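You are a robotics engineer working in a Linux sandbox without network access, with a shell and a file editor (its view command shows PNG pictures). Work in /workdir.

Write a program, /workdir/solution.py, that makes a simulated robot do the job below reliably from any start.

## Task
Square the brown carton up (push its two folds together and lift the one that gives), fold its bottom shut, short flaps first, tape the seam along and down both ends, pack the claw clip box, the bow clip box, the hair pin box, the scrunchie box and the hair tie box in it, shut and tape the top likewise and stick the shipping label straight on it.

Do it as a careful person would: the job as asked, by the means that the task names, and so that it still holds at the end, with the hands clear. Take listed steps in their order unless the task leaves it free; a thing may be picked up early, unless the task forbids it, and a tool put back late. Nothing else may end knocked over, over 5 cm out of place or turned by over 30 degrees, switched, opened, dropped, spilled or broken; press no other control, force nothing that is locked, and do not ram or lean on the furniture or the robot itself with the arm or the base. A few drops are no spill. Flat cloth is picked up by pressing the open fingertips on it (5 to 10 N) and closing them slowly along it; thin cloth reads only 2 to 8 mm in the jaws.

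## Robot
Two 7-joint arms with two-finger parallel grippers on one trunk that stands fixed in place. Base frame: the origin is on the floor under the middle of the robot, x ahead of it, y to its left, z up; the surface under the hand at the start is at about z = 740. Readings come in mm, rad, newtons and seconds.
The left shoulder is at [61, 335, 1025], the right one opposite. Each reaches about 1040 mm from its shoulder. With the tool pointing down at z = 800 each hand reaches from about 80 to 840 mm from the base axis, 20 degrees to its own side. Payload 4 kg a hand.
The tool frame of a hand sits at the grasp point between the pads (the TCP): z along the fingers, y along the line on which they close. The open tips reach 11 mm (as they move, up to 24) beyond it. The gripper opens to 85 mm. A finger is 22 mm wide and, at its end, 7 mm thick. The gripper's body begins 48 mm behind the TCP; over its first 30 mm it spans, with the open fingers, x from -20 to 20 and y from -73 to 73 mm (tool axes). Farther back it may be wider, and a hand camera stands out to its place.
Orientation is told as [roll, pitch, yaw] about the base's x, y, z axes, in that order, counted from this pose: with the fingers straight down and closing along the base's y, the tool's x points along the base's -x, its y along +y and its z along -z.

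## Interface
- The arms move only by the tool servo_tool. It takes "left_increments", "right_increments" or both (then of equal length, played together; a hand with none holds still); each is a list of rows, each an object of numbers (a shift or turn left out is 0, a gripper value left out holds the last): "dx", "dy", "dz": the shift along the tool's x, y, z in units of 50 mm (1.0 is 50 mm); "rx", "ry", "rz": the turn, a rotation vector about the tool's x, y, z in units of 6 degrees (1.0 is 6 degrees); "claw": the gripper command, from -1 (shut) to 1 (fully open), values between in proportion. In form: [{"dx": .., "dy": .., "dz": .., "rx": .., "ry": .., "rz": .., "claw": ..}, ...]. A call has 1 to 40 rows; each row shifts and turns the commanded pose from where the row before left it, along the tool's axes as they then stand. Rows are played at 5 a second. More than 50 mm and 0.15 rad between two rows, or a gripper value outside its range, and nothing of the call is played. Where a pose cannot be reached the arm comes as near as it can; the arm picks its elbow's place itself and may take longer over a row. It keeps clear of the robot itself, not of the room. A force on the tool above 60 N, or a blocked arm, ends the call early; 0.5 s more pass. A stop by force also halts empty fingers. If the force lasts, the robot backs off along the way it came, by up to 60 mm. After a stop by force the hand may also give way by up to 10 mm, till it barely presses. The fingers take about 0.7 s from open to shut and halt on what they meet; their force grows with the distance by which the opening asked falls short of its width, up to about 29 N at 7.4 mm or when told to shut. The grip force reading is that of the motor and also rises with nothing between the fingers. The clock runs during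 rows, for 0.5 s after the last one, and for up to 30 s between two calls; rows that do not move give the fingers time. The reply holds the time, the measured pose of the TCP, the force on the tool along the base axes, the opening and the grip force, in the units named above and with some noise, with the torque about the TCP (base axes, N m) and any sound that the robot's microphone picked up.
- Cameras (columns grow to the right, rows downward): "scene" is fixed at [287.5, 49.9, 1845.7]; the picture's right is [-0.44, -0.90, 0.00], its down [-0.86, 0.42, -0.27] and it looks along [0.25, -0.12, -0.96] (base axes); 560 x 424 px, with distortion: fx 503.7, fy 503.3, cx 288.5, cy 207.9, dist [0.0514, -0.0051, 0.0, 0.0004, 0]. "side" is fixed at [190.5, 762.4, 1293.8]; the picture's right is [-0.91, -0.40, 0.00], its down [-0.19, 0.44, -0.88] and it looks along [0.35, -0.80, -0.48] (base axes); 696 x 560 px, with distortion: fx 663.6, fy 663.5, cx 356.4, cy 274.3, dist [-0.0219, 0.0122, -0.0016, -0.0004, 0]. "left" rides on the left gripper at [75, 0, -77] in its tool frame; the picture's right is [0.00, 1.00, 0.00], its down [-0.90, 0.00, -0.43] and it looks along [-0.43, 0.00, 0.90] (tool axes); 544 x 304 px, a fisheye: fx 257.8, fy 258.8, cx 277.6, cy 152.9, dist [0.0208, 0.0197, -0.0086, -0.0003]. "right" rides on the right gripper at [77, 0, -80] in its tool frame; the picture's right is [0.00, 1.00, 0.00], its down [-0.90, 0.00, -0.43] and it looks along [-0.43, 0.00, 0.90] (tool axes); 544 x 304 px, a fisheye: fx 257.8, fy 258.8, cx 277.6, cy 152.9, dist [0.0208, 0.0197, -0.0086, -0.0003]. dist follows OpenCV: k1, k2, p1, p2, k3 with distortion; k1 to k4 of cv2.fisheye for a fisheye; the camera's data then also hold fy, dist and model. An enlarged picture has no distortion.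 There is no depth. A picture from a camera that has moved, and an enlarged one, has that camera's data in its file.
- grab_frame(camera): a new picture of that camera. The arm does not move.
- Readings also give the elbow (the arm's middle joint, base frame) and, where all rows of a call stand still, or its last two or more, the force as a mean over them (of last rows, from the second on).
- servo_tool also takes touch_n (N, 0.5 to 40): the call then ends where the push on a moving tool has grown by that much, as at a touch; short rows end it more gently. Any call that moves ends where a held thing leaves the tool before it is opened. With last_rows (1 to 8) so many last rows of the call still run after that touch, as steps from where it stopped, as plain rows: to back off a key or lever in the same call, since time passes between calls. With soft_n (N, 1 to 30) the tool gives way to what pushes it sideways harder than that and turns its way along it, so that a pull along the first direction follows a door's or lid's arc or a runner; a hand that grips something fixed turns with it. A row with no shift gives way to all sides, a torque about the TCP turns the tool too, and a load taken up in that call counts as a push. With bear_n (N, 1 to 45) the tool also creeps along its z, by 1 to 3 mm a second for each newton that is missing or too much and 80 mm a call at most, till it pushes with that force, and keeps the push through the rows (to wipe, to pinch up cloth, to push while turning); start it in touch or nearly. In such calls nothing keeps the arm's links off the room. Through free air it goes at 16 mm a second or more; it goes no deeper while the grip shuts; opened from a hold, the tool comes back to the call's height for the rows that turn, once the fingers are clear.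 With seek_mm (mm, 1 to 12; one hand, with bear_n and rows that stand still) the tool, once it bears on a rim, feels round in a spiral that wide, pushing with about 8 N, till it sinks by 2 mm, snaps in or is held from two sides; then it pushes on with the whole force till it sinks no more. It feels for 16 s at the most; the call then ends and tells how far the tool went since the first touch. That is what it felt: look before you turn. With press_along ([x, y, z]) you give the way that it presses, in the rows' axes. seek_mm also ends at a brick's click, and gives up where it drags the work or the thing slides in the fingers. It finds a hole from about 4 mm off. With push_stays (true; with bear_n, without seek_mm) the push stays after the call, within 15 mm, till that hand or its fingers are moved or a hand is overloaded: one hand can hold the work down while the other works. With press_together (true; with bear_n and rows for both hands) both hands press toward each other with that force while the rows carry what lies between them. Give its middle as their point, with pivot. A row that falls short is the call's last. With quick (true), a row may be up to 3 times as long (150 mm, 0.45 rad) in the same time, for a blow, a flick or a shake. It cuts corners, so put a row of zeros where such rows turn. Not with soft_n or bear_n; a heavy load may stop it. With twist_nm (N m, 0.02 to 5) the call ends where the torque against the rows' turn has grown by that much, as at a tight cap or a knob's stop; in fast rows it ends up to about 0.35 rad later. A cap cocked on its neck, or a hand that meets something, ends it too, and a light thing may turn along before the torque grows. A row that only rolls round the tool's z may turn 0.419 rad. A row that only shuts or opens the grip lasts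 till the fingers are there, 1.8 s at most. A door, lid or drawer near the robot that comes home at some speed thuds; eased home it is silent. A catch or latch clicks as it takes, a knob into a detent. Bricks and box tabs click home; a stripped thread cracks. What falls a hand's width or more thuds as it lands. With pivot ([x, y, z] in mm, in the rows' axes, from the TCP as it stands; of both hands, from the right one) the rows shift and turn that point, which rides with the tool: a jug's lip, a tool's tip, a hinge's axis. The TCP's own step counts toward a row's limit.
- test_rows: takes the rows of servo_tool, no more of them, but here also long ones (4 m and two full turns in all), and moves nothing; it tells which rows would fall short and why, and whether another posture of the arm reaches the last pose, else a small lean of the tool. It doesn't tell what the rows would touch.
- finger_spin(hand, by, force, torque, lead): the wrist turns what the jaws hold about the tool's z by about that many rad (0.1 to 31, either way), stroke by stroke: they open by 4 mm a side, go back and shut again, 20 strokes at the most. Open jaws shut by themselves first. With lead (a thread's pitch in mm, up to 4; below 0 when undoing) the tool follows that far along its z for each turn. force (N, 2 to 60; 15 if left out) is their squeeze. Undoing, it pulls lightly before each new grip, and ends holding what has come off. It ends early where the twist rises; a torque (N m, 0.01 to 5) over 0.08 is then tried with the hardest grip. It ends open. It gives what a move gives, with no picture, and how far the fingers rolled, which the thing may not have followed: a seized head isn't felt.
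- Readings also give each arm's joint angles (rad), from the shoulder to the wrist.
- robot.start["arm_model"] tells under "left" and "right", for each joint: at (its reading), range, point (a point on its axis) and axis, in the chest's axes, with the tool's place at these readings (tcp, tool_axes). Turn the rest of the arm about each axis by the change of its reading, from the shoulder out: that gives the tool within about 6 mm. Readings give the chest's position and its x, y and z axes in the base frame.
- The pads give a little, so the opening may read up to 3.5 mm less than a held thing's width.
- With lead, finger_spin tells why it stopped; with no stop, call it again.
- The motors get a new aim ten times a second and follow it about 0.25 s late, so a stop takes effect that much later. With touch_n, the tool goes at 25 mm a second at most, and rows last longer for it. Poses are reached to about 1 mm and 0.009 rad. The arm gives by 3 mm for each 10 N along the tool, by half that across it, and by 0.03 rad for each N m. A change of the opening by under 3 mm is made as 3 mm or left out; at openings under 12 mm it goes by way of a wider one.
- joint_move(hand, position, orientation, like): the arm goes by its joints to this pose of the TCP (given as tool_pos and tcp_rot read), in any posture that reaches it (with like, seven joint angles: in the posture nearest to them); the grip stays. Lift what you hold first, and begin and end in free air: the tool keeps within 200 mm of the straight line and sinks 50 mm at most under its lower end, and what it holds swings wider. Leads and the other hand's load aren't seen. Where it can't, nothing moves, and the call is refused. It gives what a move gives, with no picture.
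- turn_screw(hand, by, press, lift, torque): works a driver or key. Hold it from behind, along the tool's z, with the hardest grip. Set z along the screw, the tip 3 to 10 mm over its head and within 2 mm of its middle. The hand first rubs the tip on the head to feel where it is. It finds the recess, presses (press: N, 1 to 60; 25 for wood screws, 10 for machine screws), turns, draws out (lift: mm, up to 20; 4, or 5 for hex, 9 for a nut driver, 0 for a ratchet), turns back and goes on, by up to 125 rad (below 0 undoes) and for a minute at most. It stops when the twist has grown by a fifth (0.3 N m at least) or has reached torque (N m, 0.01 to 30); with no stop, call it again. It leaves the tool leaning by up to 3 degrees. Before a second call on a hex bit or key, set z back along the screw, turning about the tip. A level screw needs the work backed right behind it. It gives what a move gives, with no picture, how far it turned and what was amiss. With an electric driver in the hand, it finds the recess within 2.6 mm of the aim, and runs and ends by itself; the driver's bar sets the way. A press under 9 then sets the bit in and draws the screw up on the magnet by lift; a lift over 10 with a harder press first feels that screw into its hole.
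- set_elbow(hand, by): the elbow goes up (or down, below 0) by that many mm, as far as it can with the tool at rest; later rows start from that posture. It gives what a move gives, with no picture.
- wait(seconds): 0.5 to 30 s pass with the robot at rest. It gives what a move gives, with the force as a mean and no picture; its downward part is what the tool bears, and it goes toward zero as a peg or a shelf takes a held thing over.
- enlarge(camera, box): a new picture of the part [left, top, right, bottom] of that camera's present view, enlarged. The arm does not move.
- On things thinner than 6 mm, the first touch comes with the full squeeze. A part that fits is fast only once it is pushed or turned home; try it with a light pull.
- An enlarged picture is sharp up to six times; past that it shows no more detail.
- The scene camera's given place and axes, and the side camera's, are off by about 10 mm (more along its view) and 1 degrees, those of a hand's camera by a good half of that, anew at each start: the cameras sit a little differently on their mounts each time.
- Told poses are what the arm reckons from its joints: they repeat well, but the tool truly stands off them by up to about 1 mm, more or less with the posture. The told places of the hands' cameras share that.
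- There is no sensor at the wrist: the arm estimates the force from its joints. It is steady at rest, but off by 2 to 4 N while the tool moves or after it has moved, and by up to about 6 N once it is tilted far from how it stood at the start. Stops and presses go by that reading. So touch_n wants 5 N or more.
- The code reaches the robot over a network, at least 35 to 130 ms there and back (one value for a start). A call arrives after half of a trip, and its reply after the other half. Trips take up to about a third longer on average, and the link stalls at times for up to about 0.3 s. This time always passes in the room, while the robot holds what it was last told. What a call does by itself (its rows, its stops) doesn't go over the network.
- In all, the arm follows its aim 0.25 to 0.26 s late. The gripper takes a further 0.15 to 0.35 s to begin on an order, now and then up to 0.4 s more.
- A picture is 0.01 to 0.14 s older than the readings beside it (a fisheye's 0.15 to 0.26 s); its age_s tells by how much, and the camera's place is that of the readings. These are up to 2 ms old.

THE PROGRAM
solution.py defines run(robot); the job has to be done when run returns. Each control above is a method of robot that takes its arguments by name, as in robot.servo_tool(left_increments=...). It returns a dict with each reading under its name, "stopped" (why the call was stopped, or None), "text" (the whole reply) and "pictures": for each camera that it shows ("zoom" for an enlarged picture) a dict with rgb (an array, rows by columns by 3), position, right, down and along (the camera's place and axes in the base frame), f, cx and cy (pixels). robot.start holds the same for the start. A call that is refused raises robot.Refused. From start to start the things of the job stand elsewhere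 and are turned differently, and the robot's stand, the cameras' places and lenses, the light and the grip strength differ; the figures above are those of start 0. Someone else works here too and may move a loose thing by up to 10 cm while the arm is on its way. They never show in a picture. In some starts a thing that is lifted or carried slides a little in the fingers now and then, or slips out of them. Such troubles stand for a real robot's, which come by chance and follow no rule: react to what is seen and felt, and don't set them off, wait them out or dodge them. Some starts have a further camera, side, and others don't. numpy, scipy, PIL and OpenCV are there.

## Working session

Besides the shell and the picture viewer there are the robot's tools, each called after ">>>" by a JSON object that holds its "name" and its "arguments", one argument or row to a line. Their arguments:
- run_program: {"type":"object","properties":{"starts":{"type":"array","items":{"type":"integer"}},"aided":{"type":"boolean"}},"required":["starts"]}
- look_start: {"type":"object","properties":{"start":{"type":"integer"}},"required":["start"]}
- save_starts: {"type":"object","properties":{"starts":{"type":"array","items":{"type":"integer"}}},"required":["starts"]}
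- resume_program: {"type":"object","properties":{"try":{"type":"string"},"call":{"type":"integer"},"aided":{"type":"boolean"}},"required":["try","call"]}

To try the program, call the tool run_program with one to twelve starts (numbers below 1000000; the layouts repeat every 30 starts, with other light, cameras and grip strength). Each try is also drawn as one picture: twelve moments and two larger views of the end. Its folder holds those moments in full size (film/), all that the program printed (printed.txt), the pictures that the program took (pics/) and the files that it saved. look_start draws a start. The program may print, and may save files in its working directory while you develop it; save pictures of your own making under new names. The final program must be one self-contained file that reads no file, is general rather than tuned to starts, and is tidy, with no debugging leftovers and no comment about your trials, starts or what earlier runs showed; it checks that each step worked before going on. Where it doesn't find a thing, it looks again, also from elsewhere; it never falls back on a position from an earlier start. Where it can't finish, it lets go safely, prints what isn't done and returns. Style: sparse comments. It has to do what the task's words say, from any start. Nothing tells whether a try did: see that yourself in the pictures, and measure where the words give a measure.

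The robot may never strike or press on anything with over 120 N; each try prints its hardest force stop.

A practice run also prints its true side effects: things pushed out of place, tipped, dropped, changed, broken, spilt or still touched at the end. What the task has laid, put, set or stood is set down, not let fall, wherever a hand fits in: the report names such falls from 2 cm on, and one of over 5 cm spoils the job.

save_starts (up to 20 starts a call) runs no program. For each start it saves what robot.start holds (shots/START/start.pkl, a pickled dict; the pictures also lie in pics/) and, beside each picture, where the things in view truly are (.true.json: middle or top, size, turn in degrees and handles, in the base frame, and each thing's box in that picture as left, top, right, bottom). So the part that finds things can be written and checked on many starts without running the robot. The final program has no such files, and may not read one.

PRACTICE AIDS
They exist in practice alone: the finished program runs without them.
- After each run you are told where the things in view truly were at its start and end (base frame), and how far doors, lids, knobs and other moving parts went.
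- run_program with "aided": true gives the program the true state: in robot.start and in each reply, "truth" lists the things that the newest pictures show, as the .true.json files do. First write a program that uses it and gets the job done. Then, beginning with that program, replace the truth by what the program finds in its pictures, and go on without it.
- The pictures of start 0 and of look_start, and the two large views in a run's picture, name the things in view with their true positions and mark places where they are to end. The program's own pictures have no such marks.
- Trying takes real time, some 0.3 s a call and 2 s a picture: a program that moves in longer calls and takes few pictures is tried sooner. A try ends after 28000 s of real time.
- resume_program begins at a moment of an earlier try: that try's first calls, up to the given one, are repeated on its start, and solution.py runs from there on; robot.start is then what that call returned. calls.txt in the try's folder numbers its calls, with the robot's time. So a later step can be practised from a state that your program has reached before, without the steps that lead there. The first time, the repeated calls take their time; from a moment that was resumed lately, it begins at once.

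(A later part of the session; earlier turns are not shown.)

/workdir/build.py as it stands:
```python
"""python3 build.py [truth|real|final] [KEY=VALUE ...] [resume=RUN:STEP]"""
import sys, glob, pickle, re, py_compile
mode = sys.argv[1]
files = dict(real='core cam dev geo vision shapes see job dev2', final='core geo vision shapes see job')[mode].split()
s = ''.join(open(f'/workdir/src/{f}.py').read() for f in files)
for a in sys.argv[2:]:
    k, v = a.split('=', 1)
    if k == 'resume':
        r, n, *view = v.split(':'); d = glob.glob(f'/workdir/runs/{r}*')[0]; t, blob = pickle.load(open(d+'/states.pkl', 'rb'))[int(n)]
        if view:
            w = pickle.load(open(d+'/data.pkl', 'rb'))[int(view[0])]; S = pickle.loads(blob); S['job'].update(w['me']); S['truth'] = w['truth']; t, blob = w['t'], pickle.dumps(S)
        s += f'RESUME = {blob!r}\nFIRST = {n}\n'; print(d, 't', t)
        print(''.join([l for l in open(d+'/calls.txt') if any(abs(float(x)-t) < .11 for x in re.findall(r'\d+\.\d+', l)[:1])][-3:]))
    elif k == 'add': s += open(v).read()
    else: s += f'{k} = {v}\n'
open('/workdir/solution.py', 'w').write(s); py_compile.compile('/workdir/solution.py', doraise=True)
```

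```bash
cd /workdir && grep -v "^    jm" runs/085*/log.txt | cut -c1-200 | head -120
```

```text
    NOTE the right upper arm leant on something, up to 13 N t=1288
RESYNC right [  81.8 -185.4 -135.1]
#10 pack the hair pin box t=1288
    NOTE the right upper arm leant on something, up to 13 N t=1289
    NOTE the right upper arm leant on something, up to 13 N t=1290
    NOTE the right upper arm leant on something, up to 13 N t=1291
    set_elbow
pack t=1291 l[2,-2,0] r[-2,-3,-1] fbf=90 ftf=-32 lbf=90 rbf=93 rtf=-1 rw=88 | c[560,-37,787] y-141 t90
pack: the right elbow would meet the wall
    set_elbow
    set_elbow
    see_carton @0 roll 270 [509,21] yaw -141 shear 87 flaps [0,0,-25,-24] err [0,0] 0.1 true 88 [0,-1,-32,-25] [87]
    see_box @1+3 [576,-186,750] up [0,0,10] err [0,0,0] 0 tilt 180 [0,98,99]
    confirm hair pin box [3,4,0] 0.93
    confirm carton [1,-1,0] 0.96
    see_carton @6 roll 270 [511,21] yaw -141 shear 87 flaps [0,0,-24,-25] err [2,0] 0.1 true 88 [0,-1,-32,-25] [88]
pack t=1382 l[1,-2,0] r[-1,1,0] btf=-25 bw=92 fbf=90 ftf=-32 lw=88 rtf=-1 rw=88 | c[560,-37,787] y-141 t90
#11 pack the scrunchie box t=1382
    see_carton @7 roll 270 [509,20] yaw -141 shear 88 flaps [0,0,-32,-23] err [0,0] 0.1 true 88 [0,-1,-32,-25] [93]
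    see_box @8 [582,-325,761] up [0,0,10] err [0,-1,0] 0 tilt 0 [97]
    confirm scrunchie box [1,1,0] 0.97
    REFUSED joint_move right it found no way there; nothing moved [ 947. -288. 1286.] [ 0.2  0.8  0.2  0.6  0.4  0.6 -0.4] from [ 730.  -90. 1751.] [ 0.4  0.5  0.3  0.5  1.1 -0.1 -1. ]
pack t=1469 l[2,-2,-1] r[0,0,0] fbf=90 ftf=-32 lbf=90 rbf=90 rtf=-1 rw=88 | c[521,-51,787] y-143 t90
pack: the right arm has no clear way
    set_elbow
    set_elbow
    set_elbow
pack: the right elbow would meet the wall
    NOTE heard: thud t=1487
    set_elbow
    set_elbow
    see_carton @10 roll 270 [473,8] yaw -143 shear 88 flaps [0,1,-34,-23] err [0,-1] 0.1 true 88 [0,-1,-32,-25] [92]
    set_elbow
    see_carton @11 roll 270 [472,7] yaw -143 shear 88 flaps [-1,0,-33,-24] err [-1,-2] 0.2 true 88 [0,-1,-32,-25] [92]
    confirm carton [3,2,0] 0.91
turn_carton t=1553 l[3,-1,0] r[-1,-1,-2] btf=-25 bw=92 ftf=-32 lbf=90 lw=88 rbf=90 rtf=-1 rw=88 | c[583,-55,787] y-138 t90
    see_carton @14 roll 270 [528,-2] yaw -137 shear 88 flaps [0,0,-33,-24] err [-1,-1] 0.9 true 88 [0,-1,-32,-25] [93]
    set_elbow
    see_box @15+2 [457,-258,757] up [0,0,10] err [0,-1,0] 1 tilt 0 [97,94]
    confirm scrunchie box [1,0,0] 0.98
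    confirm carton [0,-1,0] 0.96
    see_carton @19 roll 270 [528,-1] yaw -137 shear 88 flaps [0,0,-34,-24] err [0,-1] 0.6 true 88 [0,-1,-32,-25] [94]
pack t=1610 l[3,-2,0] r[-1,0,-3] bbf=90 btf=-25 bw=92 ftf=-32 lw=88 rbf=90 rtf=-1 rw=88 | c[583,-55,787] y-138 t90
#12 pack the hair tie box t=1610
    set_elbow
    see_carton @20 roll 270 [528,-1] yaw -137 shear 88 flaps [0,0,-34,-24] err [0,0] 0.5 true 88 [0,-1,-32,-25] [94]
    see_box @21 [692,-272,758] up [0,0,10] err [0,0,0] 0 tilt 0 [97]
    confirm hair tie box [0,-1,0] 0.97
    NOTE heard: thud t=1638
    DROPPED hair tie box [540.0, -18.0, 818.0] tilt 0
pack t=1640 l[2,-2,0] r[-1,0,-2] bbf=90 btf=-25 bw=92 fbf=90 ftf=-32 lw=88 rtf=-1 rw=88 | c[583,-55,787] y-138 t90
pack: test drop
    see_carton @23 roll 270 [528,-1] yaw -137 shear 88 flaps [0,-1,-34,-24] err [0,0] 0.5 true 88 [0,-1,-32,-25] [94]
pack t=1653 l[3,-3,-1] r[-1,1,-2] bbf=90 btf=-25 bw=92 ftf=-32 lw=88 rbf=90 rtf=-1 rw=88 | c[583,-55,787] y-138 t90
#13 fold the short top flaps t=1653
    see_carton @24 roll 270 [528,-1] yaw -137 shear 88 flaps [0,0,-33,-24] err [-1,-1] 0.9 true 88 [0,-1,-32,-25] [93]
    confirm carton [1,1,0] 0.95
    STOP stopped in row 26 (right hand): the force on the tool changed by as much as was  t=1680 [1.9, -1.5, 3.4] [-0.4, -1.2, 4.1]
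    see_carton @27 roll 270 [527,-1] yaw -137 shear 88 flaps [90,90,-35,-23] err [-1,-1] 0.3 true 88 [56,52,-32,-25] [92]
fold_short_flaps t=1703 l[2,-2,0] r[0,1,0] bbf=90 btf=-25 bw=92 ftf=-32 ltf=56 lw=88 rbf=90 rtf=52 rw=88 | c[583,-55,787] y-137 t90
#14 fold the long top flaps t=1703
    see_carton @28 roll 270 [527,-1] yaw -137 shear 88 flaps [90,90,-35,-23] err [-1,-1] 0.3 true 88 [56,52,-32,-25] [91]
    confirm carton [1,-1,0] 0.90
    STOP stopped in row 24 (left hand): the force on the tool changed by as much as was a t=1728 [-0.3, -0.7, 0.6] [1.6, 0.2, -1.4]
    see_carton @31 roll 270 [521,-37] yaw -156 shear 90 flaps [90,90,-6,-5] err [1,-2] 0.4 true 90 [56,52,-6,-5] [96]
fold_long_flaps t=1746 l[1,-2,0] r[-1,0,-1] bbf=90 btf=-5 bw=90 ftf=-6 lbf=90 ltf=56 lw=90 rtf=52 rw=90 | c[552,-105,787] y-156 t90
fold_long_flaps: a long flap does not stay folded
    set_elbow
    see_carton @32 roll 270 [521,-37] yaw -155 shear 90 flaps [90,90,-5,-5] err [1,-2] 0.6 true 90 [56,52,-6,-5] [91]
    confirm carton [1,1,0] 0.85
turn_carton t=1804 l[2,-1,0] r[0,-1,-2] btf=-5 bw=90 ftf=-6 lbf=90 ltf=56 lw=90 rbf=90 rtf=52 rw=90 | c[583,-54,787] y-136 t90
    see_carton @35 roll 270 [530,0] yaw -136 shear 90 flaps [90,90,-5,-5] err [1,-2] 0.2 true 90 [56,52,-6,-5] [94]
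    confirm carton [-1,1,0] 0.92
    STOP stopped in row 16 (left hand): the force on the tool changed by as much as was a t=1835 [-1.1, -1.0, 0.5] [1.7, -1.1, -0.4]
    NOTE heard: thud t=1847
    see_carton @38 roll 270 [522,-42] yaw -159 shear 89 flaps [90,90,-5,-6] err [1,-3] 0.5 true 90 [55,52,-6,-5] [92]
fold_long_flaps t=1852 l[2,-1,1] r[0,1,-2] bbf=90 btf=-5 bw=90 ftf=-6 lbf=90 ltf=55 lw=90 rtf=52 rw=90 | c[548,-111,787] y-160 t90
fold_long_flaps: a long flap does not stay folded
    see_carton @39 roll 270 [522,-41] yaw -159 shear 90 flaps [90,90,-6,-5] err [1,-2] 0.6 true 90 [55,52,-6,-5] [94]
    confirm carton [1,2,0] 0.86
turn_carton t=1901 l[2,-1,1] r[-1,0,-2] btf=-5 bw=90 ftf=-6 lbf=90 ltf=55 lw=90 rbf=91 rtf=52 rw=90 | c[583,-53,787] y-136 t90
    see_carton @42 roll 270 [531,0] yaw -136 shear 90 flaps [90,90,-5,-5] err [1,-2] 0.3 true 90 [55,52,-6,-5] [93]
    confirm carton [-1,0,0] 0.92
    STOP stopped in row 16 (left hand): the force on the tool changed by as much as was a t=1931 [-2.0, 1.7, -0.7] [1.6, -0.6, 0.0]
    NOTE heard: thud t=1943
    see_carton @45 roll 270 [524,-39] yaw -159 shear 89 flaps [90,90,-4,-6] err [1,-4] 0.2 true 90 [55,52,-6,-5] [92]
fold_long_flaps t=1947 l[2,-2,-1] r[-1,0,0] bbf=90 btf=-5 bw=90 ftf=-6 lbf=90 ltf=55 lw=90 rtf=52 rw=90 | c[551,-107,787] y-159 t90
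fold_long_flaps: a long flap does not stay folded
    see_carton @46 roll 270 [524,-38] yaw -159 shear 90 flaps [90,90,-5,-5] err [0,-2] 0.3 true 90 [55,52,-6,-5] [94]
    confirm carton [1,2,0] 0.87
turn_carton t=1998 l[0,-2,0] r[-2,-1,-2] btf=-5 bw=90 ftf=-6 lbf=90 ltf=55 lw=90 rbf=91 rtf=52 rw=90 | c[583,-53,787] y-136 t90
    see_carton @49 roll 270 [531,0] yaw -136 shear 90 flaps [90,90,-5,-6] err [1,-3] -0.0 true 90 [55,52,-6,-5] [94]
    confirm carton [-1,1,0] 0.92
    STOP stopped in row 16 (left hand): the force on the tool changed by as much as was a t=2032 [0.0, 0.1, 1.1] [1.2, 0.5, 0.5]
    see_carton @52 roll 270 [529,-38] yaw -159 shear 90 flaps [90,90,-6,-5] err [0,-1] 0.9 true 90 [55,52,-6,-5] [93]
fold_long_flaps t=2048 l[2,-3,-1] r[0,0,-2] bbf=90 btf=-5 bw=90 ftf=-6 ltf=55 lw=90 rbf=90 rtf=52 rw=90 | c[556,-109,787] y-160 t90
fold_long_flaps: a long flap does not stay folded
    set_elbow
    see_carton @53 roll 270 [529,-37] yaw -159 shear 90 flaps [90,90,-6,-5] err [0,0] 0.9 true 90 [55,52,-6,-5] [92]
    confirm carton [1,0,0] 0.88
    set_elbow
turn_carton t=2105 l[1,-1,0] r[-1,-1,-1] btf=-5 bw=90 ftf=-6 lbf=90 ltf=55 lw=90 rbf=90 rtf=52 rw=90 | c[583,-54,787] y-136 t90
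    see_carton @56 roll 270 [531,-1] yaw -136 shear 90 flaps [90,90,-6,-5] err [1,-2] 0.1 true 90 [55,52,-6,-5] [94]
    confirm carton [-1,0,0] 0.92
    STOP stopped in row 16 (left hand): the force on the tool changed by as much as was a t=2135 [-1.2, 0.7, -0.8] [1.7, 0.2, -0.8]
    see_carton @59 roll 270 [534,-34] yaw -155 shear 89 flaps [90,90,-5,-5] err [1,-2] 0.6 true 90 [55,52,-6,-5] [96]
fold_long_flaps t=2153 l[1,-2,-1] r[0,2,-1] bbf=90 btf=-5 bw=90 ftf=-6 ltf=55 lw=90 rtf=52 rw=90 | c[565,-102,787] y-156 t90
fold_long_flaps: a long flap does not stay folded
    see_carton @60 roll 270 [535,-34] yaw -155 shear 90 flaps [90,90,-6,-5] err [1,-2] 0.8 true 90 [55,52,-6,-5] [95]
    confirm carton [1,2,0] 0.86
turn_carton t=2203 l[1,-1,1] r[1,-2,-3] btf=-5 bw=90 ftf=-6 lbf=90 ltf=55 lw=90 rbf=90 rtf=52 rw=90 | c[582,-53,787] y-136 t90
    see_carton @63 roll 270 [530,-1] yaw -136 shear 90 flaps [90,90,-5,-6] err [1,-3] 0.2 true 90 [55,52,-6,-5] [93]
    confirm carton [-1,1,0] 0.92
    STOP stopped in row 16 (left hand): the force on the tool changed by as much as was a t=2233 [-0.9, -0.4, -0.1] [2.0, -0.9, -0.8]
    NOTE heard: thud t=2244
    see_carton @66 roll 270 [552,-32] yaw -156 shear 90 flaps [90,90,-6,-5] err [1,-2] -0.0 true 90 [55,52,-6,-5] [96]
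fold_long_flaps t=2251 l[2,-1,0] r[1,1,-1] bbf=90 btf=-5 bw=90 ftf=-6 ltf=55 lw=90 rtf=52 rw=90 | c[582,-101,787] y-156 t90
fold_long_flaps: a long flap does not stay folded
    see_carton @67 roll 270 [552,-34] yaw -156 shear 90 flaps [90,90,-5,-6] err [1,-3] 0.0 true 90 [55,52,-6,-5] [95]
    confirm carton [0,3,0] 0.85
```

```bash
cd /workdir && python3 build.py real
```

```text
(no output)
```

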